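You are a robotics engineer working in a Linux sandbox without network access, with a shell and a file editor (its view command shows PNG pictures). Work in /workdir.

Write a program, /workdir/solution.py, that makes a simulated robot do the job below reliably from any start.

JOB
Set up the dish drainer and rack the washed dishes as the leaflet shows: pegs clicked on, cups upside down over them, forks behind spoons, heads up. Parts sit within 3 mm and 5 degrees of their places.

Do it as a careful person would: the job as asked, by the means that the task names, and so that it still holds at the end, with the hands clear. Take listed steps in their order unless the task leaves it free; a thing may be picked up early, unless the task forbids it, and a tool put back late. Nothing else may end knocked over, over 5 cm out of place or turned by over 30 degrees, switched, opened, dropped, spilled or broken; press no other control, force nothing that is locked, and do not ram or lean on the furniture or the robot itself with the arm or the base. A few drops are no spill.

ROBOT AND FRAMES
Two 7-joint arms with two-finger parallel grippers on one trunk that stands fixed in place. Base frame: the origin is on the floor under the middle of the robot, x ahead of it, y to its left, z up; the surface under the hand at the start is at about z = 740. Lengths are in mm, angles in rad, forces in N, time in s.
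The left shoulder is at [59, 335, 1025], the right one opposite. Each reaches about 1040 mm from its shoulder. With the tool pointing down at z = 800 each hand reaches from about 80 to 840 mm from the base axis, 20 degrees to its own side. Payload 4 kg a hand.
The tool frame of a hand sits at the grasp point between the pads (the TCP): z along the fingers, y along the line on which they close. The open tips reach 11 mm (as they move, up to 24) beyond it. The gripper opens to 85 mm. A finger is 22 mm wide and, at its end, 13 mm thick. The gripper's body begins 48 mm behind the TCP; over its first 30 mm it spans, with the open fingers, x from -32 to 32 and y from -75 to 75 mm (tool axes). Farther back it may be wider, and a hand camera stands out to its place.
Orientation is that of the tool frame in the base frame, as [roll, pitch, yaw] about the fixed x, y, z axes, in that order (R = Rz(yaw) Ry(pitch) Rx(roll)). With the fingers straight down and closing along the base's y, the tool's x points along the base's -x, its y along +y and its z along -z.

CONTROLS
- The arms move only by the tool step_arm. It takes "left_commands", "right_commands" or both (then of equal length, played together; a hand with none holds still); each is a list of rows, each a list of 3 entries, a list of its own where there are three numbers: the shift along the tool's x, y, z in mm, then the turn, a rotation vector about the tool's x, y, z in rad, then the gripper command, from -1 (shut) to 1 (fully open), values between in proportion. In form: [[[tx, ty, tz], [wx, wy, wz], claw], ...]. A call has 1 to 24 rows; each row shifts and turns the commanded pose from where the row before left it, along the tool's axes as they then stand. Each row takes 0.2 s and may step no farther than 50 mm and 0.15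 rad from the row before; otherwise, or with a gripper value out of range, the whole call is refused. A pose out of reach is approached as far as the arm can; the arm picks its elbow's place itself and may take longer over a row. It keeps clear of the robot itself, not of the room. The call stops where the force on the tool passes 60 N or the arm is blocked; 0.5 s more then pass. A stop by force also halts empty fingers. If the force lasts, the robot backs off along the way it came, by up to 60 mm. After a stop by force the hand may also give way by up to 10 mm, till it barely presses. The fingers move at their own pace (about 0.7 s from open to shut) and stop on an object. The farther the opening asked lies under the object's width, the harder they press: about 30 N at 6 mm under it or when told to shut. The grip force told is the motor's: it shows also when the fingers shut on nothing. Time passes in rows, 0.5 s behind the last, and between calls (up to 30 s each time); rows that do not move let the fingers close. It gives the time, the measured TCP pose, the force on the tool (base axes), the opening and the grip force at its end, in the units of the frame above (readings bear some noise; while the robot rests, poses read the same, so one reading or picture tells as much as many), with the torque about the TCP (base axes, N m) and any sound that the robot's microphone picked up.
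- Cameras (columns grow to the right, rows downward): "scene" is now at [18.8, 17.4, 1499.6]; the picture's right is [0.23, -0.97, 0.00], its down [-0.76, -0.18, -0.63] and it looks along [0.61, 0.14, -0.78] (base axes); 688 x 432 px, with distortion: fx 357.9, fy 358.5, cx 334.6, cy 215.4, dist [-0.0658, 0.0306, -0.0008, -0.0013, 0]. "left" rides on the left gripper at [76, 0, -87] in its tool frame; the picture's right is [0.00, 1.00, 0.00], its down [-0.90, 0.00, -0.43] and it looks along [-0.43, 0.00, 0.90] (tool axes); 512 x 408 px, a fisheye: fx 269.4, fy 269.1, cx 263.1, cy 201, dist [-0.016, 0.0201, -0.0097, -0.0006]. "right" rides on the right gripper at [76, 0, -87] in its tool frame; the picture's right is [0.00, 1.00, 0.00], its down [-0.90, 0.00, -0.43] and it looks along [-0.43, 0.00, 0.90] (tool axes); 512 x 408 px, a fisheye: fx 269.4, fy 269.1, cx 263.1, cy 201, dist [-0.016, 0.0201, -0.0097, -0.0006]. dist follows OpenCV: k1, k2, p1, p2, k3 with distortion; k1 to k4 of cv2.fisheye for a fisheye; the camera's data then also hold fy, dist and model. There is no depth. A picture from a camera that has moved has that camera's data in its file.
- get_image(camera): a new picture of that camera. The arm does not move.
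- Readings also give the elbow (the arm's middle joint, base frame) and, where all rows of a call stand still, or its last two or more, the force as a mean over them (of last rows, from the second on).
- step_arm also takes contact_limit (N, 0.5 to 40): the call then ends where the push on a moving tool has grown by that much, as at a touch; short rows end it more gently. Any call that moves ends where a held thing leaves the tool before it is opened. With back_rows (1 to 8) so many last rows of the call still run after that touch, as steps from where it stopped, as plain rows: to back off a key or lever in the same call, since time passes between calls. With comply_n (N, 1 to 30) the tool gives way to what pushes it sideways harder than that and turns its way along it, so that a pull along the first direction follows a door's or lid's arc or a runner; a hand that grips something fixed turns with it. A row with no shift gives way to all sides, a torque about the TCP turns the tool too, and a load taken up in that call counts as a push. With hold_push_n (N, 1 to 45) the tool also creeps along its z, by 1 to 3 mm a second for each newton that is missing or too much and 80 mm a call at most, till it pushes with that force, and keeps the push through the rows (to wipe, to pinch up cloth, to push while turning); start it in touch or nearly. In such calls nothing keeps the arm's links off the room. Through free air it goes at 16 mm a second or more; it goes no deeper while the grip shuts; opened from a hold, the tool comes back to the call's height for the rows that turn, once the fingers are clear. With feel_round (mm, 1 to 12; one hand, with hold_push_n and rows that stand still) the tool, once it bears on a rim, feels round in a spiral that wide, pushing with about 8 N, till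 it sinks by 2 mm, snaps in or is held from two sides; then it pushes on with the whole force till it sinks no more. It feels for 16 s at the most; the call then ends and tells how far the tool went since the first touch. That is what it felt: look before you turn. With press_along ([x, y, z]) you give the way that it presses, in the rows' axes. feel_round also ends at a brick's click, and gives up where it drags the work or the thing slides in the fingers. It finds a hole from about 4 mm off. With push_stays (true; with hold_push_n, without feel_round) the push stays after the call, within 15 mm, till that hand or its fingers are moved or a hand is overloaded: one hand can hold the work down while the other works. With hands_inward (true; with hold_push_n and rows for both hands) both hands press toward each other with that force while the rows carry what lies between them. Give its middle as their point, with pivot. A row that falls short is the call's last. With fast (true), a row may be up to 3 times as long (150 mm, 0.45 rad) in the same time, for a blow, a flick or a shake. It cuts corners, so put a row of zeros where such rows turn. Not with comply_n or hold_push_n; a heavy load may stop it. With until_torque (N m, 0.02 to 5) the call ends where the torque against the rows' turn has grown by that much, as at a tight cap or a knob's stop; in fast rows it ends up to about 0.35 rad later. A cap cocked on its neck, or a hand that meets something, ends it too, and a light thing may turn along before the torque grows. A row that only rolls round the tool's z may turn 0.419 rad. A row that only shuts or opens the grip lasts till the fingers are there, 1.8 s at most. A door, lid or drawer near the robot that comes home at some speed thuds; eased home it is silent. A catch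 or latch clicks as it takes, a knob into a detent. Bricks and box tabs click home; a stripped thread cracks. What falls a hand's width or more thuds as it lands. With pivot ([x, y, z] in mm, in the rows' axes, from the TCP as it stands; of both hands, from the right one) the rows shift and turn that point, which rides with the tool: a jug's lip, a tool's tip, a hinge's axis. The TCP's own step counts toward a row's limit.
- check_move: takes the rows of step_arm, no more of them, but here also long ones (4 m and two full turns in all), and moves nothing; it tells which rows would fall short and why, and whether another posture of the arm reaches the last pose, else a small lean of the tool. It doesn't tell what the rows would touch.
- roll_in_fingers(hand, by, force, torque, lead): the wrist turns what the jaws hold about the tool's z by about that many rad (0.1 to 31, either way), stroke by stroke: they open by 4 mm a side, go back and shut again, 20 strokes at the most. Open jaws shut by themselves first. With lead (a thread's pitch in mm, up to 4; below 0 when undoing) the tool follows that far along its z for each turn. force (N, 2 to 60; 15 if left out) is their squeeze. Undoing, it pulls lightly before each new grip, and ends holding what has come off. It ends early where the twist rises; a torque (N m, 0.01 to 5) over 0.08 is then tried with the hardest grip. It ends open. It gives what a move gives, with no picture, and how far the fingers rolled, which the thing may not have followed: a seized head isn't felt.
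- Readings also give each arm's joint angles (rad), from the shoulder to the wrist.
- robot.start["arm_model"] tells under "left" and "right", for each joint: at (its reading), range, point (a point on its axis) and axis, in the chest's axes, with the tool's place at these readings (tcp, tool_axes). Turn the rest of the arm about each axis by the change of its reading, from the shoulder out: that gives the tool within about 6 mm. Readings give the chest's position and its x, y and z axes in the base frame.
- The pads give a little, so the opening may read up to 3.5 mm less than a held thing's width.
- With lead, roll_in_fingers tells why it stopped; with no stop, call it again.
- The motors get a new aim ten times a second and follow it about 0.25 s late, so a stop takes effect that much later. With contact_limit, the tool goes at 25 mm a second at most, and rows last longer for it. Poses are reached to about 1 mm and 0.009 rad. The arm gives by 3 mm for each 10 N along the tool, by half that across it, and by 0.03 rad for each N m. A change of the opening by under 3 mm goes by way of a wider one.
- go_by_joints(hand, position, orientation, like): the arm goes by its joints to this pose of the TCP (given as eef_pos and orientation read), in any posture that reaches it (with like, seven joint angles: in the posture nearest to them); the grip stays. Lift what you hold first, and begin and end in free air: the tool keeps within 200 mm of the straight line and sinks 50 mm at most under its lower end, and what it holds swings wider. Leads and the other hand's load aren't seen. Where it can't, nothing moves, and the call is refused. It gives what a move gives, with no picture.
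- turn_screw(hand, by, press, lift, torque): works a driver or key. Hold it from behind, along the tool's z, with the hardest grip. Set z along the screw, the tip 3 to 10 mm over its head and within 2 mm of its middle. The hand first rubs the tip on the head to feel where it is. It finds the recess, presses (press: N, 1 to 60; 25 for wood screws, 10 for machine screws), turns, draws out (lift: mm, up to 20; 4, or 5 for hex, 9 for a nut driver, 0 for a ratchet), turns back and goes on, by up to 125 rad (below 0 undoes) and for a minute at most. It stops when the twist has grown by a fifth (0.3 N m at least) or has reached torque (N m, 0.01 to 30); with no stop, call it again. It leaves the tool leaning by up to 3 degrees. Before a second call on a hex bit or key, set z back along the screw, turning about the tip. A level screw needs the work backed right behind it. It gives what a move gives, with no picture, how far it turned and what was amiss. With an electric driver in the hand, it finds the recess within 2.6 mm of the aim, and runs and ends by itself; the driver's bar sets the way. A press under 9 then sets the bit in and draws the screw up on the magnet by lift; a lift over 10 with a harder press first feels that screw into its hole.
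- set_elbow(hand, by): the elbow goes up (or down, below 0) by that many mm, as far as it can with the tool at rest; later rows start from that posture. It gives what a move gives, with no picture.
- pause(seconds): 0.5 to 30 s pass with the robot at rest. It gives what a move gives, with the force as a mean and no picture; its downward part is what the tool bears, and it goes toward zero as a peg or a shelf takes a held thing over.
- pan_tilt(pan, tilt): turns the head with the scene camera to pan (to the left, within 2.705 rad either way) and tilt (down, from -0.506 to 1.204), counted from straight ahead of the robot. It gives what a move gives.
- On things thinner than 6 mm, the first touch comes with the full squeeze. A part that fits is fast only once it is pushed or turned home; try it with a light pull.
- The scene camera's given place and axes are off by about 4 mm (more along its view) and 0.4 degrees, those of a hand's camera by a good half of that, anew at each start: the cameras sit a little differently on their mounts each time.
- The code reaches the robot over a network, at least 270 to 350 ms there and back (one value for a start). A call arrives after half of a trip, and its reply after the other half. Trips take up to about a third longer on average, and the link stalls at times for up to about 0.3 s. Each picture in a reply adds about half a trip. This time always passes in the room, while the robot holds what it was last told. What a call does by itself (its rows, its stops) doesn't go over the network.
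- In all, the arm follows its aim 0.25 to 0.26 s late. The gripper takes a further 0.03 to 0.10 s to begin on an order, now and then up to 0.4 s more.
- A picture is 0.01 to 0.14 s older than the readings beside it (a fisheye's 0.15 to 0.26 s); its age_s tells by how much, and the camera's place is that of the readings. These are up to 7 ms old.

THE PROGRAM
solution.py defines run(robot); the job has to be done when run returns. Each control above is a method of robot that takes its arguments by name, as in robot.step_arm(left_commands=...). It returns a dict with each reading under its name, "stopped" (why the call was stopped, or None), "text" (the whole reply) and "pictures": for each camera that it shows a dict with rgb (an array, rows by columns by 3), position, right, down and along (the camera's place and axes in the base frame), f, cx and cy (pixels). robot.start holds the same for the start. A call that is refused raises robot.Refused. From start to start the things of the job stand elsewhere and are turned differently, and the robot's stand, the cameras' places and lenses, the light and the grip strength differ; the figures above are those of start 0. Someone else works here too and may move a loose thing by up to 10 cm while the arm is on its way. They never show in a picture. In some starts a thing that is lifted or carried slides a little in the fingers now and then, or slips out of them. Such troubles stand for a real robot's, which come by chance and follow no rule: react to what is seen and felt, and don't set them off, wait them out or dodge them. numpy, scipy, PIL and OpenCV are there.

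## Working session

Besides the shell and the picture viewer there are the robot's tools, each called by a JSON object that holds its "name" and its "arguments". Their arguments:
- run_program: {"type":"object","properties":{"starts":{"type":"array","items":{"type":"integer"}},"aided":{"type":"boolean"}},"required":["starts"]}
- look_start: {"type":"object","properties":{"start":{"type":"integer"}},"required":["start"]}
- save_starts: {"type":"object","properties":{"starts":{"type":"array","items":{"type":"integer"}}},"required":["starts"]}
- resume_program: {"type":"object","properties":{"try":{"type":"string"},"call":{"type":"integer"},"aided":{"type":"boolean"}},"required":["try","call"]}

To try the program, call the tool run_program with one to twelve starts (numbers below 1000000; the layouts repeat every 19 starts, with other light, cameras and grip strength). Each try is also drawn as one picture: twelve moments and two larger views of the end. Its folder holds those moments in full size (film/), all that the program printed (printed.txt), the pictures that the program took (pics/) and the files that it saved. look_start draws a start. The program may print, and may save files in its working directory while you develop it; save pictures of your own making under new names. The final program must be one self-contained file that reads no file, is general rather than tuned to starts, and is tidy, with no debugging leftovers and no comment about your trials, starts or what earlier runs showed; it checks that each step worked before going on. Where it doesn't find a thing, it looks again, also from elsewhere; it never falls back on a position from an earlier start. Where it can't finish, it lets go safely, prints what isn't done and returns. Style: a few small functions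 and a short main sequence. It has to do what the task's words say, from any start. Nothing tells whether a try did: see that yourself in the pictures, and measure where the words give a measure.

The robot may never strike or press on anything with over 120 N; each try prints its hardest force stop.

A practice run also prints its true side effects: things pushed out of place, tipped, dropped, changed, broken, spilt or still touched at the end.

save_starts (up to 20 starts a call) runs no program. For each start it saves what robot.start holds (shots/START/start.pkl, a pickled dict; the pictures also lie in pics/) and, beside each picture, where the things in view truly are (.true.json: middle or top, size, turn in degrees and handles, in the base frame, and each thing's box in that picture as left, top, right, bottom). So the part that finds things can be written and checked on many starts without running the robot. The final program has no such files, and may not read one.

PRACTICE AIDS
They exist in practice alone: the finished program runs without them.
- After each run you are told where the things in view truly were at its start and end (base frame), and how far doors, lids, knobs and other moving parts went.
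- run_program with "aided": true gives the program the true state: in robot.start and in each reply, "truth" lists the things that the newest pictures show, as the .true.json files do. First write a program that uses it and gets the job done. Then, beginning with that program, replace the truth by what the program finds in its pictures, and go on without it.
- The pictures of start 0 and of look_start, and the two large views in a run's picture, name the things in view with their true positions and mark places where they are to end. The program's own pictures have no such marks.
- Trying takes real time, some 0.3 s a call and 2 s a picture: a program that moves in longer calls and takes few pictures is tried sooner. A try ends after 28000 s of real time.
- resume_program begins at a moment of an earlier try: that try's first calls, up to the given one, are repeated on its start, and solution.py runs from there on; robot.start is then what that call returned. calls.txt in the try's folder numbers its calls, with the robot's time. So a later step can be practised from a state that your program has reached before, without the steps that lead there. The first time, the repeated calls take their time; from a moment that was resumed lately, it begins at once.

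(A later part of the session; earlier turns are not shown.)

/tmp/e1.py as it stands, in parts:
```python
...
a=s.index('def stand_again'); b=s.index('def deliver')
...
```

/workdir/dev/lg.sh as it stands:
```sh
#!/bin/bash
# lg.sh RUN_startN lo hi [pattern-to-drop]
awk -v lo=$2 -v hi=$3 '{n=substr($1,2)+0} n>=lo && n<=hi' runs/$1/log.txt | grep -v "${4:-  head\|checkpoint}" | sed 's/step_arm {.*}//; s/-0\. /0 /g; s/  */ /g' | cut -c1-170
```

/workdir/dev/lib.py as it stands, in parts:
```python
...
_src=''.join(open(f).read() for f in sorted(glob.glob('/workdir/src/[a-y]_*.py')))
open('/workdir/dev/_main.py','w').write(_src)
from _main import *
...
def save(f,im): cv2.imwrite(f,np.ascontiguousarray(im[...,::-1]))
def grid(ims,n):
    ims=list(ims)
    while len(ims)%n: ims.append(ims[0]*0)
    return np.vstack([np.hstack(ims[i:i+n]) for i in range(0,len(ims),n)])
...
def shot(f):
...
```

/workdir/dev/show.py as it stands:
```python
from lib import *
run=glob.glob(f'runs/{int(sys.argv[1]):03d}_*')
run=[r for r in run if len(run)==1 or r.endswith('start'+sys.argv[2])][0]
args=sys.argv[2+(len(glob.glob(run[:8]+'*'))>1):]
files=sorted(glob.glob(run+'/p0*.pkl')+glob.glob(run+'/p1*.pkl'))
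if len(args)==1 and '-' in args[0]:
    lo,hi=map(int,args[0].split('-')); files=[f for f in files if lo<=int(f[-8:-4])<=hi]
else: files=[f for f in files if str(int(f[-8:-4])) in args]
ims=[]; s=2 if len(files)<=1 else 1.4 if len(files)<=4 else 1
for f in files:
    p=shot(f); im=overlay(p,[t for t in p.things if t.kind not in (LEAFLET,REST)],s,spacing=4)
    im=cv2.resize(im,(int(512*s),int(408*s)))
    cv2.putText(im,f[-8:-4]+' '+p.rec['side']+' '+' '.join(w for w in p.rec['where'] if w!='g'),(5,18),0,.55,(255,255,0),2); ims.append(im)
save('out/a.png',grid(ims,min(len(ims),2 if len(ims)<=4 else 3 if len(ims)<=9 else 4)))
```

```bash
cd /workdir; for s in 42 46 48 49; do echo == $s; grep -E "!!|FALLEN|INCELL|STOP|~ go|thud" runs/041_start$s/log.txt | cut -c1-170 | head -30; grep -E -B1 "TRUTH" runs/041_start$s/log.txt | grep -v "^--" | paste - - | sed -E 's/\[[0-9]+ [0-9]+s\]   TRUTH/ T/; s/view.*s\t//; s/ +/ /g; s/cell //' | cut -c1-170; grep checkpoint runs/041_start$s/log.txt | tail -1; done
```

```text
== 42
[424 968s]    ~ go_by_joints {} stopped (right hand): the held thing left the tool []
[424 968s] !! Trying again: the right arm was stopped: stopped (right hand): the held thing left the tool; the commanded pose is now the measured one. fit ((0.59), (0.67)
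[436 1007s] FALLEN fork near [ 424. -155.  770.] -> ('fork@[ 483. -139.  751.]', 'up', [-0.99, -0.0, -0.12]) 15s
[467 1095s] FALLEN fork near [ 430. -155.  770.] -> ('fork@[ 430. -154.  758.]', 'up', [-1.0, 0.0, 0.0]) 18s
[653 1532s] !! Trying again: lost on purpose. fit ((0.59), (0.44))
[665 1576s] FALLEN fork near [614.  47. 770.] -> None 23s
[673 1625s] INCELL spoon@[615.  47. 830.] 9s
[735 1758s] !! Trying again: the spoon is not in its place. fit ((0.66), (0.47))
[747 1800s] FALLEN fork near [616.  13. 770.] -> None 25s
[755 1850s] INCELL None 4s
[769 1904s] FALLEN fork near [595. -27. 770.] -> None 20s
[776 1939s] INCELL None 5s
[805 2047s] FALLEN fork near [446. 276. 770.] -> None 9s
[811 2075s] FALLEN fork near [716. 256. 770.] -> None 31s
[817 2122s] FALLEN fork near [466. 545. 770.] -> None 7s
[823 2155s] FALLEN fork near [735. 525. 770.] -> None 19s
[829 2194s] FALLEN fork near [428.  16. 770.] -> None 20s
[837 2248s] FALLEN fork near [697.  -3. 770.] -> None 19s
[842 2277s] INCELL None 3s
[848 2306s] FALLEN fork near [ 408. -253.  770.] -> None 13s
[851 2332s] !! FAILED _Cap()
[503 1190s] fork [-1.5 0.2 -0.2 -0. -5.7 0. ] mid [-9.2 0.2] match 0.67 T fork [-8.9 0.3] t6
[519 1219s] fork [-0.3 0.8 0. 0. -0. 0. ] mid [-0.3 0.8] match 0.66 T fork [0.1 1. ] t0
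[553 1298s] fork [-0.5 -0.1 -0. 0. -0. 0. ] mid [-0.5 -0.1] match 0.66 T fork [-0.4 0.1] t0
[586 1376s] fork [ 0.9 1.1 -0. -0. 0. 0. ] mid [0.9 1.1] match 0.71 T fork [1.1 1.4] t0
[620 1455s] spoon [-0.1 0.4 -0. -0. -0. -0. ] mid [-0.1 0.4] match 0.54 T spoon [-0.5 0.8] t0
[653 1532s] spoon [-2.2 0.2 -0. -0. -0. 0. ] mid [-2.2 0.2] match 0.66 T spoon [-2.1 0.9] t0
[705 1705s] spoon [-1.2 -1. -0.1 0. -5.3 0. ] mid [-8.3 -1. ] match 0.55 T none
[719 1730s] spoon [-0.4 0.1 -0. -0. -6.5 0. ] mid [-9.1 0.1] match 0.58 T none
[735 1758s] spoon [-7.1 -1.3 -0.6 0. -2.2 -0. ] mid [-10.1 -1.3] match 0.45 T none
[999 2679s] checkpoint real 4222s mem 473
== 46
[191 412s] !! Trying again: the peg does not go into its place. fit ((0.87), (0.79))
[213 464s] FALLEN peg near [487.  69. 770.] -> ('peg@[487.  70. 770.]', 'up', [0.0, 0.0, 1.0]) 9s
[653 1384s] !! Trying again: lost on purpose. fit ((0.56), (0.46))
[665 1434s] FALLEN fork near [768.  16. 770.] -> None 10s
[671 1465s] INCELL spoon@[767.  15. 830.] 14s
[863 1922s]    STOP right at [ 763.7 -195.5  843.8] rel [-0.1 -1.2  0.5 -0.1  0.1 -0. ] F [ 0.3 -1.   0.6] open 0.1
[863 1922s] !! Trying again: the right hand was stopped on its way. fit ((0.69), (0.77))
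[877 1965s] FALLEN cup near [ 766. -194.  770.] -> ('cup@[ 768. -199.  776.]', 'up', [0.0, 0.0, 1.0]) 9s
[528 1118s] fork [ 0.8 -1.2 -0.1 -0. 6. 0. ] mid [ 8.9 -1.2] match 0.79 T fork [ 8.1 -0.9] t6
[541 1141s] fork [-0.2 -1.1 0. -0. 6.7 0. ] mid [ 8.8 -1.1] match 0.72 T fork [ 9.1 -0.9] t7
[554 1165s] fork [-0.7 0.7 -0. 0. -0. 0. ] mid [-0.7 0.7] match 0.67 T fork [0. 1.] t0
[587 1237s] fork [-0.5 -0. 0. -0. -0. 0. ] mid [-0.5 -0. ] match 0.72 T fork [-0.7 0.2] t0
[620 1312s] fork [-0.9 -0.2 -0. 0. -0. 0. ] mid [-0.9 -0.2] match 0.68 T fork [-0.5 0.5] t0
[653 1384s] spoon [ 2.2 1.1 -0. -0. -0. 0. ] mid [2.2 1.1] match 0.61 T spoon [1.4 0.7] t0
[702 1546s] spoon [ 2.7 -1.8 -0.3 -0. 6.2 0. ] mid [11.1 -1.8] match 0.74 T spoon [ 9.7 -0.9] t8
[718 1574s] spoon [-2.1 -0.7 -0. -0. -0. -0. ] mid [-2.1 -0.7] match 0.70 T spoon [-2.4 -0. ] t0
[751 1644s] spoon [-0.7 -0.1 -0. -0. -0. 0. ] mid [-0.7 -0.1] match 0.67 T none
[918 2067s] checkpoint real 3223s mem 435
== 48
[43 160s] !! Trying again: things have changed round the plate rack. fit ((0.87), (1.0))
[55 195s] FALLEN plate rack near [450. 114. 770.] -> ('plate rack@[427. 208. 778.]', 'up', [0.0, 0.0, 1.0]) 15s
[70 275s] FALLEN fork near [ 936. -275.  770.] -> None 20s
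[85 348s] FALLEN fork near [1005. -313.  770.] -> None 15s
[91 387s] FALLEN fork near [ 504. -350.  770.] -> ('fork@[ 498. -418.  758.]', 'up', [-1.0, 0.0, 0.0]) 22s
[91 387s] FALLEN fork near [ 504. -350.  770.] -> ('fork@[ 501. -377.  758.]', 'up', [-1.0, 0.0, 0.0]) 21s
[91 387s] FALLEN fork near [ 504. -350.  770.] -> ('spoon@[ 504. -335.  758.]', 'up', [-1.0, 0.0, 0.0]) 21s
[91 387s] FALLEN fork near [ 504. -350.  770.] -> ('fork@[ 495. -460.  758.]', 'up', [-1.0, 0.0, 0.0]) 18s
[103 449s]    STOP left at [460.6 208.4 840.5] rel [-0.4 -0.5 -0.3  0.2  0.  -0.1] F [-0.2 -0.2 -0.8] open 0.0
[103 449s] !! Trying again: the left hand was stopped on its way. fit ((0.85), (1.0))
[117 488s] FALLEN plate rack near [427. 208. 770.] -> ('plate rack@[458. 209. 778.]', 'up', [0.0, 0.0, 1.0]) 20s
[583 1490s] !! Trying again: lost on purpose. fit ((0.74), (0.45))
[595 1539s] FALLEN fork near [715. -78. 770.] -> None 23s
[600 1572s] INCELL fork@[715. -78. 829.] 21s
[489 1312s] fork [-0.3 0.2 0. 0. 6.9 0. ] mid [9. 0.2] match 0.78 T fork [ 8.2 -0.2] t8
[505 1339s] fork [-3.3 0.2 -0. -0. -0. -0. ] mid [-3.3 0.2] match 0.80 T fork [-2.9 0.6] t0
[519 1364s] fork [ 1.6 0.8 -0.2 -0. 4.8 0. ] mid [8. 0.8] match 0.76 T fork [8.1 0.8] t5
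[533 1390s] fork [-2.5 0.3 -0.3 -0. -5. -0. ] mid [-9.3 0.3] match 0.72 T fork [-8.9 0.5] t5
[550 1418s] fork [ 0.4 -0.1 -0. -0. -0. 0. ] mid [ 0.4 -0.1] match 0.75 T fork [ 1.2 -0.3] t0
[583 1490s] fork [ 0.3 0.8 -0. -0. 0. 0. ] mid [0.3 0.8] match 0.72 T fork [-0.1 0.9] t0
[636 1669s] fork [-0.9 -0.2 -0.1 0. -6.6 -0. ] mid [-9.8 -0.2] match 0.72 T fork [-9.5 0.1] t6
[652 1695s] fork [-1.4 0.4 -0.2 -0. -6.6 -0. ] mid [-10.2 0.4] match 0.72 T fork [-9.5 0.1] t6
[670 1724s] fork [-0.6 2.3 -0. -0. 0. 0. ] mid [-0.6 2.3] match 0.74 T fork [0.5 2.3] t0
[703 1799s] spoon [-1.1 0.6 0. -0. 0. 0. ] mid [-1.1 0.6] match 0.74 T spoon [-1.2 1.1] t0
[736 1873s] spoon [-1. -0. -0. -0. -0. 0.] mid [-1. -0.] match 0.68 T none
[769 1944s] spoon [ 2.3 0.1 0.3 -0. -7. 0. ] mid [-7.1 0.1] match 0.66 T spoon [-8.8 -0.4] t6
[786 1972s] spoon [-2.9 -1.1 0.4 -0. 8.4 0. ] mid [ 8.3 -1.1] match 0.63 T spoon [ 8.2 -1.1] t9
[802 1999s] spoon [-1. -0.7 0.1 -0. 7.2 0. ] mid [ 8.7 -0.7] match 0.65 T spoon [ 8.2 -0.1] t8
[817 2024s] spoon [-1.2 1.4 -0. -0. -0. -0. ] mid [-1.2 1.4] match 0.62 T spoon [-1.8 1.7] t0
[957 2369s] checkpoint real 3600s mem 455
== 49
[473 1112s] !! Trying again: the spoon does not sit in the fingers as it should. fit ((0.07), (0.2))
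[486 1150s] FALLEN fork near [ 489. -311.  770.] -> ('spoon@[ 492. -310.  756.]', 'up', [-1.0, -0.0, 0.0]) 18s
[498 1187s] !! Trying again: the spoon does not sit in the fingers as it should. fit ((0.59), (0.16))
[511 1224s] FALLEN fork near [ 493. -310.  770.] -> ('spoon@[ 498. -309.  756.]', 'up', [-1.0, -0.0, -0.0]) 18s
[607 1454s] !! Trying again: lost on purpose. fit ((0.75), (0.49))
[619 1497s] FALLEN fork near [ 685. -112.  770.] -> None 8s
[625 1521s] INCELL spoon@[ 685. -111.  829.] 4s
[395 929s] fork [-2.7 -0.5 -0. 0. -0. 0. ] mid [-2.7 -0.5] match 0.69 T fork [-2.8 -0.5] t0
[428 1006s] fork [-1.2 0. -0. 0. -0. 0. ] mid [-1.2 0. ] match 0.69 T fork [-0.4 0.6] t0
[460 1082s] fork [-0.2 -0.3 -0. 0. -0. 0. ] mid [-0.2 -0.3] match 0.69 T fork [ 0.4 -0.4] t0
[542 1304s] spoon [-1.5 0.1 -0. -0. -0. -0. ] mid [-1.5 0.1] match 0.67 T spoon [-2.7 -0.1] t0
[573 1376s] spoon [-0.1 0. 0. 0. 0. 0. ] mid [-0.1 0. ] match 0.65 T spoon [-1.1 -0.1] t0
[607 1454s] spoon [-4.8 -0.3 0.7 -0. 10.2 0. ] mid [ 8.8 -0.3] match 0.69 T none
[766 1866s] checkpoint real 2901s mem 463
```

```bash
cd /workdir; ls runs/041_start42/p07[0-5]*.pkl | tr '\n' ' ' | sed 's/runs.041_start42.//g'; cat > /tmp/v1.py <<'EOF'
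import sys; sys.path.insert(0,'/workdir/dev')
from lib import *
run=sys.argv[1]; ims=[]
for c in sys.argv[2:]:
    p=shot(f'runs/{run}/p{int(c):04d}.pkl'); im=cv2.resize(p.data['rgb'],None,fx=1.4,fy=1.4,interpolation=cv2.INTER_CUBIC)[:400]
    cv2.putText(im,c,(5,18),0,.55,(255,255,0),2); ims.append(im)
save('out/a.png',grid(ims,2))
EOF
bash dev/lg.sh 041_start42 733 756 | cut -c1-150
```

```text
p0703.pkl p0705.pkl p0717.pkl p0719.pkl p0733.pkl p0735.pkl p0741.pkl p0743.pkl p0745.pkl p0747.pkl p0751.pkl p0755.pkl p0759.pkl [735 1758s] cell spoon [-7.1 -1.3 -0.6 0. -2.2 0 ] mid [-10.1 -1.3] match 0.45 view 0.46 4.2s
[735 1758s] TRUTH none
[735 1758s] !! Trying again: the spoon is not in its place. fit ((0.66), (0.47))
[735 1758s] CLEAR [(None, 84.7, ([ 199.5, 560.1, 1079.7])), (None, 17.9, ([556.9, -55. , 894.1]))]
[741 1777s] review cup:- cup:- cup:- cup:-
[743 1787s] review cup:-
[745 1795s] review cup:-
[747 1800s] review cup:-
[747 1800s] FALLEN fork near [616. 13. 770.] -> None 25s
[755 1850s] cell fork [ 4.1 -2.3 0.6 0 -9.7 0. ] mid [-8.8 -2.3] match 0.44 view 0.46 2.0s
[755 1850s] cell spoon [-1.1 -2.2 -0.1 0. -5.6 0. ] mid [-8.7 -2.2] match 0.45 view 0.41 1.8s
[755 1850s] INCELL None 4s
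```

```bash
cd /workdir; bash dev/lg.sh 041_start49 460 530 | grep -v " cell " | cut -c1-170; echo; bash dev/lg.sh 041_start46 140 192 | cut -c1-150 | tail -42
```

```text
[460 1082s] TRUTH fork [ 0.4 -0.4] t0
[460 1082s] PLAN spoon@[ 489. -312. 758.] right grasp 2 cost 6.4 None 1s
[465 1099s] review spoon:0.5 spoon:0.8 spoon:0.4 cup:-
[467 1102s] review spoon:0.7 spoon:- spoon:0.5 cup:-
[471 1111s] closed 12.1 of 11.4 slide [ 0.1 0. 0.3 0 0 0. ] F [ 0. -0.1 -0.1]
[473 1112s] !! Trying again: the spoon does not sit in the fingers as it should. fit ((0.07), (0.2))
[473 1112s] CLEAR [(None, 12.2, ([ 199.7, 560. , 1080.2])), ('spoon', 0.0, ([ 509.7, -309.2, 820.3]))]
[474 1114s] ~ stopped in row 1 (right hand): the held thing left the tool [] (([-483.6, 671.1, 226.3]), ([ 0.6, -0.7, 0.5]))
[480 1128s] review cup:- cup:- cup:- cup:- spoon:- spoon:-
[482 1136s] review cup:0.1 cup:0.5 spoon:- spoon:-
[484 1145s] review cup:0.4 cup:0.6 spoon:1.6 spoon:-
[486 1150s] review cup:0.4 cup:0.6 spoon:1.7 spoon:-
[486 1150s] multi spoon:ok spoon:ok
[486 1150s] FALLEN fork near [ 489. -311. 770.] -> ('spoon@[ 492. -310. 756.]', 'up', [-1.0, -0.0, 0.0]) 18s
[486 1150s] survey 23 48s
[486 1150s] PLAN spoon@[ 492. -310. 756.] right grasp 0 cost 6.3 None 1s
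[489 1173s] review spoon:0.3 spoon:0.9 spoon:1.4 cup:-
[491 1176s] review spoon:0.1 spoon:- spoon:0.4 cup:-
[496 1186s] closed 12.1 of 11.4 slide [ 0.2 0 0. 0. 0 0. ] F [0.1 0.3 0.2]
[498 1187s] !! Trying again: the spoon does not sit in the fingers as it should. fit ((0.59), (0.16))
[498 1187s] CLEAR [(None, 85.6, ([ 199.9, 560. , 1080.1])), ('spoon', 0.0, ([ 515.5, -308.2, 816.2]))]
[499 1189s] ~ stopped in row 1 (right hand): the held thing left the tool [] (([-483.6, 671.1, 226.4]), ([0.2, 0. , 0.4]))
[505 1202s] review cup:- cup:- cup:- cup:- spoon:- spoon:-
[507 1211s] review cup:0.4 cup:0.8 spoon:- spoon:-
[509 1220s] review cup:0.5 cup:0.5 spoon:1.6 spoon:-
[511 1224s] review cup:0.4 cup:0.1 spoon:0.8 spoon:-
[511 1224s] multi spoon:ok spoon:ok
[511 1224s] FALLEN fork near [ 493. -310. 770.] -> ('spoon@[ 498. -309. 756.]', 'up', [-1.0, -0.0, -0.0]) 18s
[511 1224s] survey 23 47s
[511 1224s] PLAN spoon@[ 498. -309. 756.] right grasp 2 cost 5.8 None 1s
[514 1248s] review spoon:0.2 spoon:0.4 spoon:0.7 cup:-
[516 1251s] review spoon:0.2 spoon:- spoon:0.5 cup:-
[520 1259s] closed 12.0 of 11.4 slide [ 0. 0. -0.3 0 -0.3 0. ] F [ 0.6 0.1 -0.1]
[522 1260s] load [0 0. 0 0. 0. 0.] match 0.72 view 0.44 open 12.0
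[526 1272s] load [0 0. 0. 0 0. -0.] match 0.64 view 0.44 open 12.0
[526 1272s] host [0 0. 0 0 0 0.] match 0.87 view 0.25 now [662.2 14.3] -9.32 2s

[142 343s] touch left at [667.1 191.1 810.3] rel [ 1.5 0.3 -18.5 0. 0.1 -0.2] F [-0.6 -1.1 1.3] open 14.0
[145 347s] touch left at [666.2 190.2 806.3] rel [ 1.1 -0.8 -14.6 0.1 0. 0.2] F [ 1.4 -0.8 -0.5] open 14.0
[148 350s] touch left at [668.4 191. 810.3] rel [ -0.1 -0.1 -18.6 -0.1 0. -0.2] F [0.5 0.8 0.4] open 14.0
[148 350s] seat False calls 17 to [ 1.5 0.6 12.6] 0.2deg F [0.5 0.8 0.4]
[152 356s] load [0 0. 3.1 0 0.5 0. ] match 0.78 view 0.39 open 13.8
[152 356s] host [0 0 0. 0. 0. 0.] match 0.81 view 0.47 now [732.2 67.4] -0.84 1s
[152 356s] stud [-1.9 1.2]
[158 369s] touch left at [665.8 190.7 812.1] rel [ 1.5 -0.3 -17.3 -0.1 0.1 -0.2] F [ 1.5 -1. 0. ] open 13.8
[162 374s] touch left at [665.6 189.3 809.7] rel [ 1.1 -0.3 -14.9 0. 0.4 -0.2] F [ 0.3 0.8 -1.7] open 13.8
[166 379s] touch left at [665.5 193. 814.2] rel [ 0.9 -0.3 -19.4 -0.1 -0.2 0.2] F [-0.4 0.6 0.6] open 13.8
[169 383s] touch left at [664.4 191. 808.9] rel [ 1.4 -0.7 -14.1 0. -0.1 0.1] F [ 1.1 -0.4 -3.5] open 13.8
[173 388s] touch left at [666.5 191.6 813.3] rel [ 0.3 0.1 -18.5 -0.2 0.1 0 ] F [-0.8 -0.3 -0.4] open 13.8
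[177 394s] touch left at [664.3 190.1 809.9] rel [ 0.6 -1. -15.1 0.4 0.3 -0.2] F [ 2.7 -0.1 -2.1] open 13.8
[181 398s] touch left at [662.6 191.8 811.2] rel [ 1.3 1.3 -16.4 -0.1 0.2 -0.2] F [ 0.2 -1.2 -3. ] open 13.8
[185 404s] touch left at [666.6 188.6 809.8] rel [ 1.4 0.7 -15. 0.1 0 0 ] F [ 0.9 -2.7 -2.8] open 13.8
[189 409s] touch left at [665.7 194. 814.6] rel [ -0.7 0.5 -19.8 0.1 -0.2 0.1] F [-0.5 0.4 1.9] open 13.8
[189 409s] seat False calls 35 to [ 0.7 2.4 13.8] 0.2deg F [-0.5 0.4 1.9]
[191 412s] !! Trying again: the peg does not go into its place. fit ((0.87), (0.79))
[191 412s] CLEAR [('peg', 13.8, ([666.2, 194.1, 866.4])), (None, 50.1, ([ 199.8, -559.5, 1079.7]))]
```

```bash
cd /workdir; python /tmp/v1.py 041_start42 717 719 733 735 751 755; bash dev/lg.sh 041_start46 95 141 | cut -c1-150 | tail -22; bash dev/lg.sh 041_start46 192 300 | grep -E "PLAN|seat|stud|touch|load" | cut -c1-150 | head -24
```

```text
[100 258s] seat True calls 4 to [ 0.6 -0.3 0. ] 0.1deg F [-0.2 -0.6 0.2]
[104 263s] host [ 0.1 0 0. 0. 0. 0 ] match 0.76 view 0.75 now [734.4 59.2] 0.09 1s
[104 263s] place [ 0.3 -0.6 0. 0 0. 0 ] match 0.95 view 0.79 dr [0.2 0.4 0. ]
[104 263s] PLAN peg@[487. 69. 770.] left grasp 0 cost 0.6 None 7s
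[108 286s] review peg:0.6 peg:0.8 peg:-
[110 288s] review peg:0.2 peg:0.1 peg:-
[114 295s] closed 14.3 of 14.5 slide [-0.2 0. 0.1 0. 0. 0 ] F [-0.4 0. 0.2]
[116 297s] load [ 0. 0. 0. 0. 0. -0.] match 0.75 view 0.32 open 14.3
[120 304s] load [ 2.4 0. -0.6 0 -1.6 0. ] match 0.81 view 0.32 open 14.3
[120 304s] host [ 0.1 0. 0. 0. 0 0 ] match 0.75 view 0.46 now [734.4 59.2] 0.08 1s
[120 304s] stud [-0.4 0.4]
[124 314s] touch left at [667.1 180.2 803.6] rel [ 1.7 0.4 -15. 0.2 0 0. ] F [ 3.2 -0.9 -3.3] open 14.0
[124 314s] seat False calls 2 to [ 0.3 -1.2 9.1] 0.2deg F [ 3.2 -0.9 -3.3]
[129 321s] load [ 0. 0. 3.2 0 0. 0. ] match 0.79 view 0.34 open 14.0
[129 321s] host [-1.8 7.8 0. 0. 0. -0.9] match 0.84 view 0.50 now [732.2 67.4] -0.84 1s
[129 321s] stud [0. 0.]
[135 334s] touch left at [666.8 190.1 806.3] rel [ 0.6 0.3 -14.6 0.2 0. -0.2] F [ 0.9 -0.3 -3.8] open 14.0
[138 338s] touch left at [667. 188.8 806.4] rel [ 0.4 -0.1 -14.7 0.1 0. -0.2] F [ 0.7 -0.5 -3.3] open 14.0
[198 422s] load [ 0.1 0 0.1 -0.1 0.2 0. ] match 0.44 view 0.41 open 13.8
[200 425s] load [ 0. 0. 0. 0 0. 0.] match 0.47 view 0.41 open 13.8
[201 428s] touch left at [487.2 71.3 797.6] rel [ 0 -0.6 -24.7 0.1 0 0.3] F [ 0.2 -0.5 0.9] open 13.8
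[215 477s] PLAN peg@[487. 70. 770.] left grasp 0 cost 0.5 None 4s
[227 497s] load [-0.1 0.1 -0.1 0. -0.1 0. ] match 0.76 view 0.32 open 14.8
[231 504s] load [-0.1 0. -0.1 0 0 0. ] match 0.66 view 0.32 open 14.8
[231 504s] stud [-0.1 -1.4]
[236 516s] touch left at [666.2 188.6 799.3] rel [ 0.1 -0.4 -10.7 -0.1 -0.2 0.1] F [ 0.8 0.7 -3.7] open 14.8
[246 528s] seat True calls 13 to [0. 0. 1.] 0.2deg F [0.6 2.2 8. ]
[251 534s] PLAN peg@[566. -57. 770.] left grasp 0 cost 0.6 None 5s
[265 561s] load [ 0.9 0. -0.1 0 -0.1 0. ] match 0.80 view 0.31 open 14.5
[269 568s] load [0 0. 0 0 0 0.] match 0.81 view 0.31 open 14.5
[269 568s] stud [-0.5 -0.8]
[275 581s] touch left at [665.1 108.8 801.2] rel [ 0 -0.3 -12.1 0.1 0.1 -0.1] F [ 0.9 -0.1 -3.4] open 14.5
[285 593s] seat True calls 14 to [ 0.4 0 1.8] 0.3deg F [-0.4 0.8 8.3]
[290 600s] PLAN peg@[463. 6. 770.] left grasp 0 cost 1.0 None 6s
```

View /workdir/out/a.png

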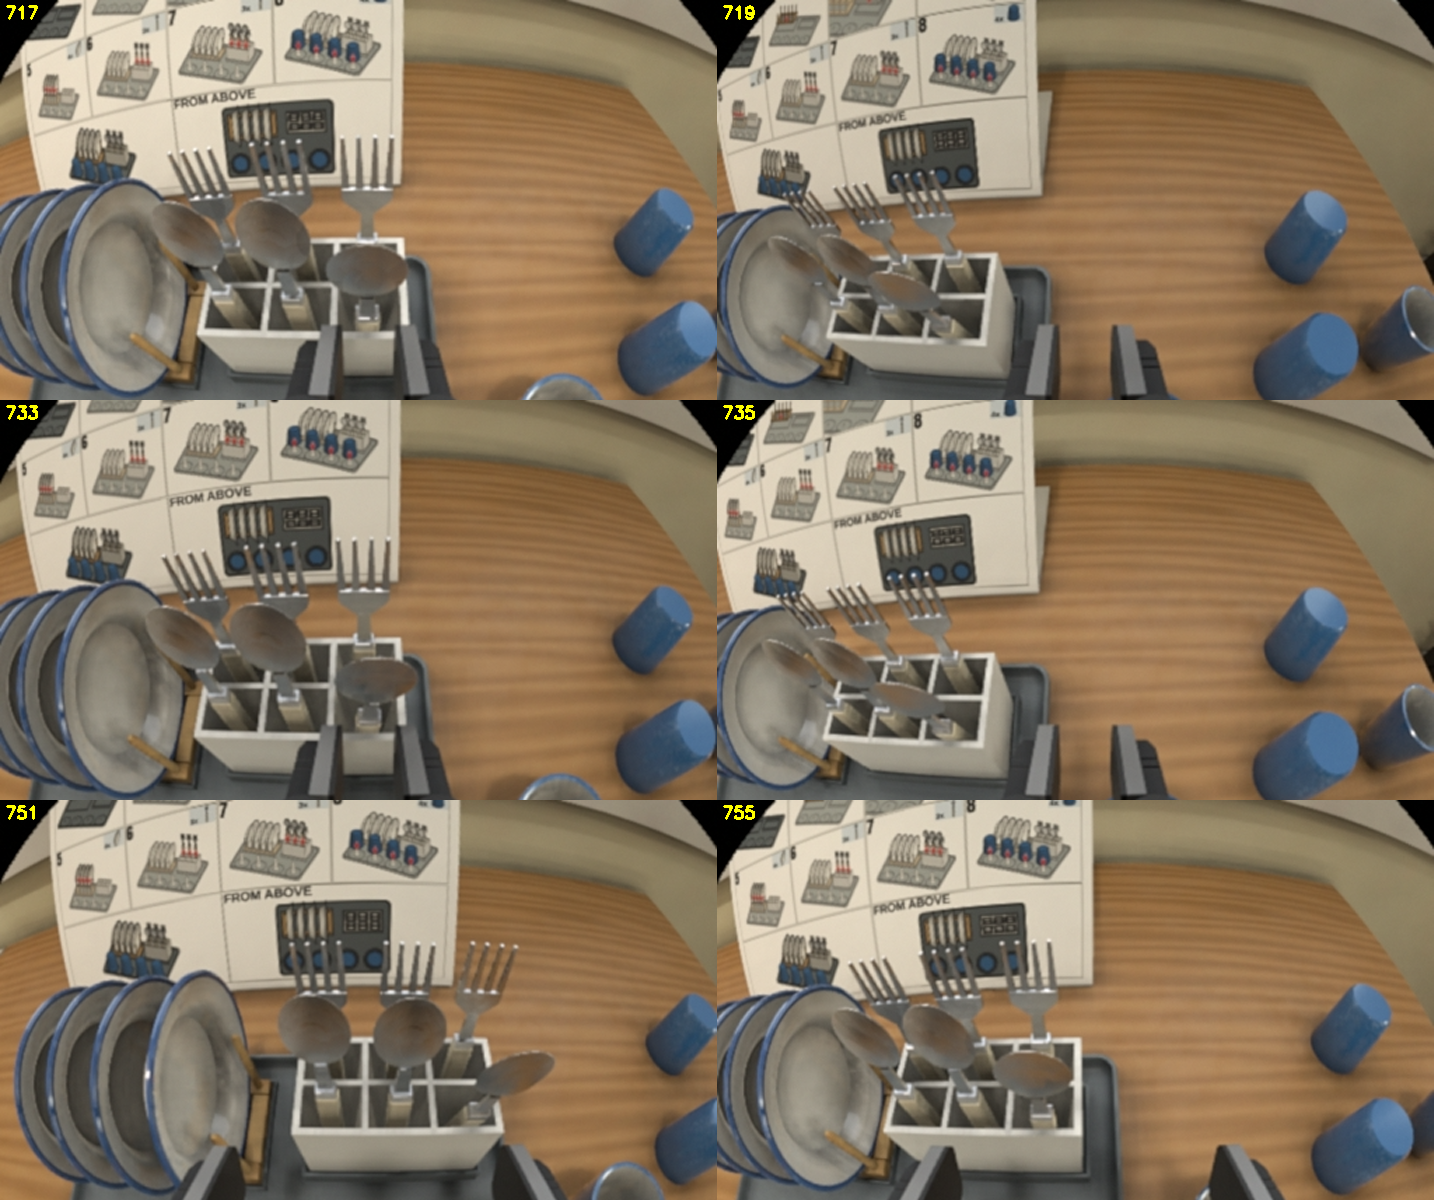

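```bash
cd /workdir; bash dev/lg.sh 041_start48 30 92 | cut -c1-230 | head -30; grep -E "host|head " runs/041_start42/log.txt | awk '{k=$(NF-3) $(NF-2); if(k!=p) print; p=k}' | cut -c1-120 | awk 'NR<16'
```

```text
[31 118s] review plate:1.2 plate:0.9 plate:0.5 plate:1.6 peg:3.5 peg:6.5 plate:-
[33 121s] review plate:- plate:0.9 plate:0.7 cup:- fork:11.8 fork:12.9 peg:2.3 peg:7.0 peg:8.9 peg:0.5 plate:10.5
[36 136s] review cup:12.0 cup:13.5 cup:14.3 cup:- cutle:23.0 fork:- fork:- fork:- fork:- fork:9.1 fork:- peg:- peg:- peg:- peg:- plate:-
[38 140s] review cup:0.5 cup:1.0 cup:- cup:18.5 cutle:- fork:12.2 fork:11.5 fork:3.3 fork:2.6! fork:- fork:11.7! peg:0.5 peg:0.3 peg:0.5 peg:0.1
[38 140s] survey 22 62s
[38 140s] PLAN plate rack@[450. 114. 778.] left grasp 0 cost 0.7 None 1s
[43 160s] review plate:GONE peg:0.5 peg:0.6
[43 160s] !! Trying again: things have changed round the plate rack. fit ((0.87), (1.0))
[43 160s] CLEAR [(None, 82.2, ([408.6, 113.3, 843.8])), (None, 85.2, ([ 199.5, -559.9, 1080.4]))]
[49 174s] review plate:- plate:- plate:- plate:- cup:- cup:- cup:- cup:17.8 cutle:21.8 fork:- fork:- fork:- spoon:- fork:- spoon:- peg:- peg:- peg:- peg:-
[51 183s] review peg:- peg:-
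[53 190s] review peg:1.1 peg:0.8
[55 195s] review peg:1.6 peg:1.0
[55 195s] FALLEN plate rack near [450. 114. 770.] -> ('plate rack@[427. 208. 778.]', 'up', [0.0, 0.0, 1.0]) 15s
[58 225s] review cup:- cup:- cup:0.6 cup:- cutle:19.6 fork:- fork:- fork:- spoon:- fork:GONE spoon:- peg:-
[60 230s] review cup:0.5 cup:0.7 cup:0.3 cup:18.3 cutle:- fork:1.2 fork:0.3 fork:- spoon:- spoon:0.2 peg:- peg:-
[62 240s] review cutle:2.9
[66 259s] review cutle:-
[70 275s] review cutle:0.1
[70 275s] FALLEN fork near [ 936. -275. 770.] -> None 20s
[73 304s] review plate:- plate:- plate:- plate:- cup:16.4 cup:19.2 cup:20.1 cup:21.8 cutle:26.6 fork:16.3 fork:14.7 fork:- spoon:- spoon:14.6 peg:- peg:- peg:13.4 peg:- p
[75 312s] review cup:15.7 cup:18.5 cup:18.6 cup:19.2 fork:0.9 spoon:1.1 peg:0.6 peg:0.3 peg:13.0 peg:0.6 plate:-
[77 318s] review cup:- cup:- cup:1.4 cup:- cutle:24.2 fork:- spoon:- peg:-
[79 326s] review cutle:3.6
[81 332s] review cutle:0.4
[85 348s] review cutle:0.0
[85 348s] FALLEN fork near [1005. -313. 770.] -> None 15s
[87 372s] review cup:0.9 cup:1.7 fork:0.7 spoon:1.2 peg:0.5
[89 381s] review cup:0.5 cup:1.6 fork:0.5 spoon:0.6 peg:1.3
[91 387s] review cup:0.4 cup:0.7 fork:1.3 spoon:0.2 peg:1.3
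[28 100s]   head [-0. -0.  0.  0. -0. -0.] match 0.93 view 1.00 now [594.1 136.6] -3.76 1s
[56 192s]   host [-0.1 -0.   0.  -0.  -0.  -0. ] match 0.81 view 0.61 now [594.  136.6] -3.76 1s
[66 208s]   host [-0.1  0.   0.  -0.   0.   0. ] match 0.91 view 0.80 now [593.9 136.6] -3.76 1s
[86 257s]   host [ 0.  -0.1  0.   0.   0.  -0. ] match 0.72 view 0.42 now [594.  136.5] -3.76 1s
[95 272s]   host [ 0.1 -0.1  0.  -0.   0.  -0. ] match 0.82 view 0.40 now [594.  136.4] -3.77 1s
[115 323s]   host [-0.  0.  0. -0. -0. -0.] match 0.90 view 0.54 now [594.  136.5] -3.77 1s
[129 345s]   head [ 0.4 -0.1  0.  -0.  -0.   0.1] match 0.87 view 0.85 now [594.1 136.7] -3.77 2s
[133 352s]   host [-0.1 -0.1  0.   0.  -0.   0. ] match 0.88 view 0.44 now [594.  136.6] -3.77 2s
[150 390s]   host [-0.1 -0.   0.  -0.  -0.  -0. ] match 0.74 view 0.56 now [593.9 136.6] -3.77 2s
[167 416s]   head [ 0.1  0.   0.   0.  -0.   0.1] match 0.88 view 0.64 now [593.8 136.4] -3.77 2s
[171 423s]   host [-0.  0. -0.  0.  0. -0.] match 0.78 view 0.48 now [593.8 136.5] -3.78 2s
[195 477s]   head [ 0.1  0.1  0.   0.  -0.   0. ] match 0.84 view 0.73 now [594.5 136.8] -3.79 1s
[225 525s]   host [-6.7 -1.9 -0.  -0.  -0.  -1. ] match 0.63 view 0.66 now [587.7 135.4] -4.76 2s
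[229 537s]   host [ 2.2 -0.4  0.  -0.   0.   0.3] match 0.72 view 0.72 now [589.9 134.9] -4.42 2s
[283 651s]   head [ 0.3  0.6  0.   0.  -0.   0. ] match 0.82 view 0.74 now [588.9 133.8] -4.42 1s
```

```bash
cd /workdir; grep -h calib runs/041_*/log.txt runs/040_*/log.txt | cut -c1-200; bash dev/lg.sh 041_start42 196 226 | cut -c1-150 | tail -22;  python dev/show.py 041 48 49
```

```text
[27 100s] calib 98 0.19 [-5.2 -0.5  0.2] [(0.3), (0.2)] [ 0.8  3.8  2.4 -0.  -0.1 -0.2] tray [594.1 136.6] -3.76
[26 94s] calib 94 0.2 [ 5.1 -2.7 -0.1] [(0.2), (0.4)] [ 1.7 -3.5  2.8  0.   0.1  0.1] tray [734.2  59.1] 0.09
[26 96s] calib 98 0.23 [-2.9  2.3  0. ] [(0.0), (0.2)] [ 2.9  2.1 -4.6 -0.   0.   0. ] tray [654.6   8.8] -1.48
[26 96s] calib 98 0.16 [6.6 0.1 0.1] [(0.2), (0.3)] [ 3.2 -4.5  3.3  0.  -0.1 -0.1] tray [661.2  14.6] -8.98
[27 97s] calib 98 0.18 [2.2 4.7 0.3] [(0.1), (0.5)] [-1.2 -2.1  4.9 -0.  -0.2 -0.2] tray [594.1 136.7] -3.68
[26 97s] calib 98 0.14 [ 5.7 -1.2 -0.5] [(0.7), (0.2)] [-2.6 -4.2  3.1  0.   0.3  0.3] tray [654.6   8.9] -1.44
[26 98s] calib 98 0.21 [-6.8  2.1 -0.2] [(0.2), (0.3)] [-3.8  5.   2.4 -0.1  0.1  0.1] tray [594.   81.2] 1.27
[31 106s] calib 98 0.19 [9.7 0.3 0.2] [(0.1), (0.4)] [ 2.1 -6.8  8.6 -0.  -0.1 -0.1] tray [490.8  30.2] -1.52
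[198 483s] load [ 1.2 0 3.3 0. -1.8 0 ] match 0.66 view 0.33 open 13.6
[198 483s] host [0 0 0. 0. 0 0.] match 0.16 view 0.61 now [594.5 136.8] -3.79 2s
[199 483s] stud [0. 0.]
[201 492s] ~ ['heard: pop'] (([-0.5, -0.1, 18.5]), ([-0.1, 0.1, 2.8]))
[205 498s] touch left at [525.9 101.3 808.2] rel [ 1.7 0 -15.8 -0.1 0.4 0. ] F [ 1.1 -0.7 -1.9] open 13.6
[209 503s] touch left at [525.4 100. 808.6] rel [ 1.3 -0.5 -16.2 0.2 0.3 -0.1] F [ 0.8 0.7 -2.1] open 13.6
[213 508s] touch left at [525.2 101.9 809.6] rel [ 0.8 0.9 -17.2 -0.5 0. 0.1] F [ 1. -1.4 -3. ] open 13.6
[217 514s] touch left at [523.1 101. 807.8] rel [ 0.5 0. -15.4 -0.1 -0.2 0.1] F [ 1.4 -1. -2.2] open 13.6
[221 519s] touch left at [527.5 101.2 808.5] rel [ 1.6 0. -16.1 -0.3 0.4 -0.2] F [ 1.7 -0.1 -1.7] open 13.6
[221 519s] seat False calls 20 to [ 2.8 0.2 10.1] 0.6deg F [ 1.7 -0.1 -1.7]
[225 525s] load [ 3.3 0. 4.7 0. -12.5 0. ] match 0.50 view 0.27 open 13.6
[225 525s] host [-6.7 -1.9 0 0 0 -1. ] match 0.63 view 0.66 now [587.7 135.4] -4.76 2s
```

View /workdir/out/a.png

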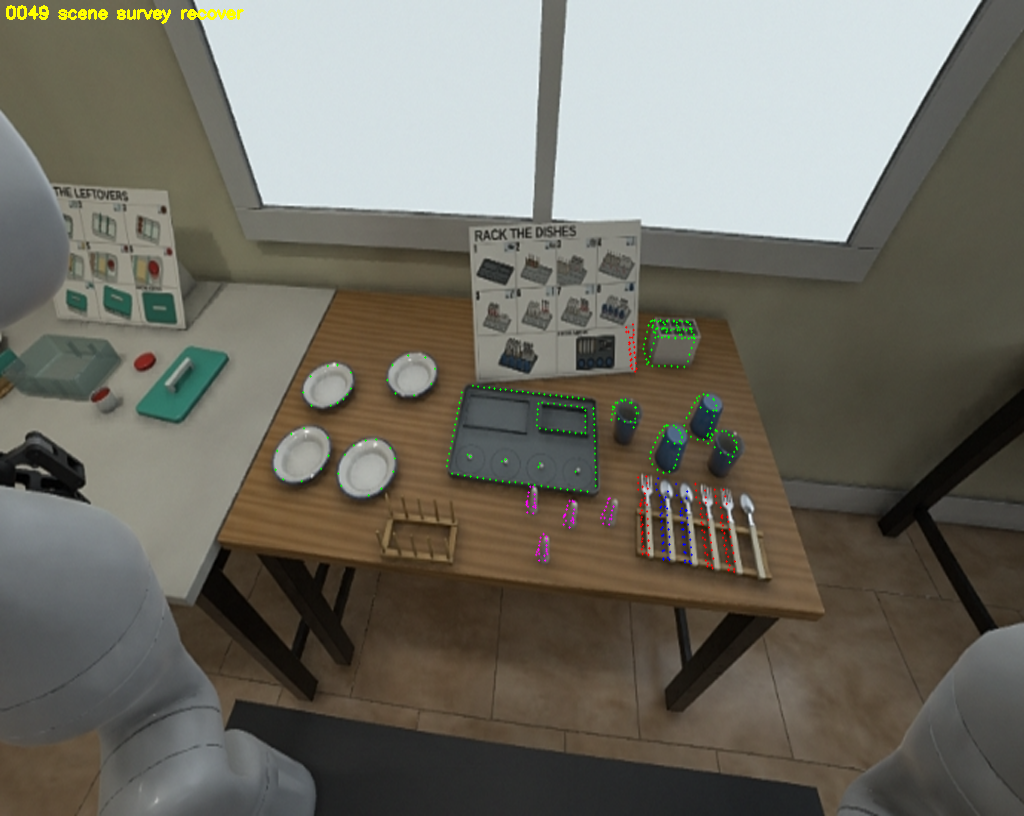

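```bash
cd /workdir; bash dev/lg.sh 041_start42 160 199 | cut -c1-150; bash dev/lg.sh 041_start42 226 250 | cut -c1-150; grep -l "pop" runs/*/log.txt; grep -h -o "heard: [a-z, ]*" runs/0[2-4]*/log.txt | sort | uniq -c | sort -rn | head
```

```text
[160 408s] ~ [] (([0.8, 0. , 4.3]), ([-3.3, 1. , 5.4]))
[161 410s] ~ [] (([1.7, 0.1, 3.9]), ([-2.4, 0.8, 6.3]))
[162 411s] ~ [] (([1.7, 0.1, 3.5]), ([-1.5, 0.6, 7.8]))
[163 413s] ~ [] (([1.6, 0. , 3.2]), ([-0.4, 0.7, 8.9]))
[164 414s] ~ [] (([1.4, 0. , 3. ]), ([-0.9, 1.6, 7.7]))
[165 415s] ~ [] (([1.3, 0.1, 0.7]), ([0. , 2.1, 8.3]))
[166 416s] ~ ['heard: snap'] (([ 1.2, 0.2, 0 ]), ([1.9, 0.9, 7.4]))
[166 416s] seat True calls 14 to [ 1. 0.2 -0.3] 1.0deg F [1.9 0.9 7.4]
[171 423s] host [0 0. 0 0. 0. -0.] match 0.78 view 0.48 now [593.8 136.5] -3.78 2s
[171 423s] place [0 0 0. 0. 0. 0.] match 0.56 view 1.00 dr [ 1.3 0.2 -0.3]
[171 423s] PLAN peg@[411. -43. 770.] left grasp 0 cost 0.9 None 10s
[175 441s] review peg:0.3 peg:0.9 fork:1.0 cup:- fork:0.5!
[177 444s] review peg:0.3 peg:0.2 fork:0.2 cup:- spoon:1.0
[182 454s] closed 14.8 of 14.5 slide [0 0. 0. 0. 0.2 0. ] F [ 0. 0.4 -0.7]
[184 456s] load [ 0. 0. 0. 0 0 0.] match 0.94 view 0.33 open 14.8
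[188 463s] load [0 0. 0 0 0 0.] match 0.68 view 0.32 open 14.4
[188 463s] host [0 0. 0 0 0 -0.] match 0.64 view 0.60 now [593.8 136.5] -3.79 2s
[188 463s] stud [0.7 0.4]
[194 477s] ~ hand): the force on the tool changed by as much as was asked ['heard: snap'] (([ 0.4, 0 , 9.5]), ([ 0.5, -1. , -5.3]))
[194 477s] touch left at [526.2 101.3 804.3] rel [ 0.1 0. -15.2 -0.1 0 -0.1] F [ 0.5 -1. -5.3] open 13.6
[194 477s] seat False calls 4 to [ 0.2 0 9.2] 0.1deg F [ 0.5 -1. -5.3]
[198 483s] load [ 1.2 0 3.3 0. -1.8 0 ] match 0.66 view 0.33 open 13.6
[198 483s] host [0 0 0. 0. 0 0.] match 0.16 view 0.61 now [594.5 136.8] -3.79 2s
[199 483s] stud [0. 0.]
[229 537s] load [ 0. 0. 0. 0 0. -0.] match 0.83 view 0.27 open 13.6
[229 537s] host [ 2.2 -0.4 0. 0 0. 0.3] match 0.72 view 0.72 now [589.9 134.9] -4.42 2s
[229 537s] stud [0. 0.]
[234 548s] touch left at [518.5 105. 809.1] rel [ 3.3 0.1 -12.4 -0.2 0 -0.1] F [ 0.8 -0.2 -4.2] open 13.6
[235 550s] ~ [] (([ 0.3, -0.2, 7.4]), ([-0.5, -0.6, -2.9]))
[236 551s] ~ [] (([ 0.3, -0.2, 7.4]), ([ 0.1, -0.4, -0.8]))
[237 552s] ~ [] (([ 0.2, -0.2, 7.4]), ([-1.4, 0.2, 3.6]))
[238 554s] ~ [] (([ 0.3, -0.2, 7.4]), ([-2. , -0.4, 5.3]))
[239 555s] ~ [] (([ 0.3, -0.3, 7.3]), ([-2.6, 1.5, 6.4]))
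[240 556s] ~ [] (([ 0.3, -0.3, 6.8]), ([-3. , 1.8, 9.3]))
[241 557s] ~ [] (([ 0.3, -0.4, 6.1]), ([-2.6, 1.8, 10.1]))
[242 559s] ~ [] (([ 0.3, -0.3, 5.9]), ([-3.2, 0.8, 10.5]))
[243 560s] ~ [] (([ 0.1, -0.2, 3.5]), ([-1.6, -0.2, 7.7]))
[244 561s] ~ ['heard: snap'] (([ 0.3, -0.1, 2.4]), ([-3.5, -0.4, 9.4]))
[244 561s] seat True calls 13 to [ 0.1 -0.2 2.2] 0.3deg F [-3.5 -0.4 9.4]
[249 568s] host [0 0 0. 0 0. 0.] match 0.71 view 0.67 now [589.9 134.9] -4.42 2s
[249 568s] place [-1.9 0 0 -0.3 2.1 0 ] match 0.74 view 0.67 dr [ 0.8 -0.5 2.2]
[249 568s] PLAN peg@[ 458. -104. 770.] right grasp 0 cost 1.3 None 8s
runs/034_start39/log.txt
runs/041_start42/log.txt
     98 heard: snap
     46 heard: thud
      1 heard: thud, thud, thud, thud
      1 heard: thud, thud
      1 heard: pop, thud
      1 heard: pop
```

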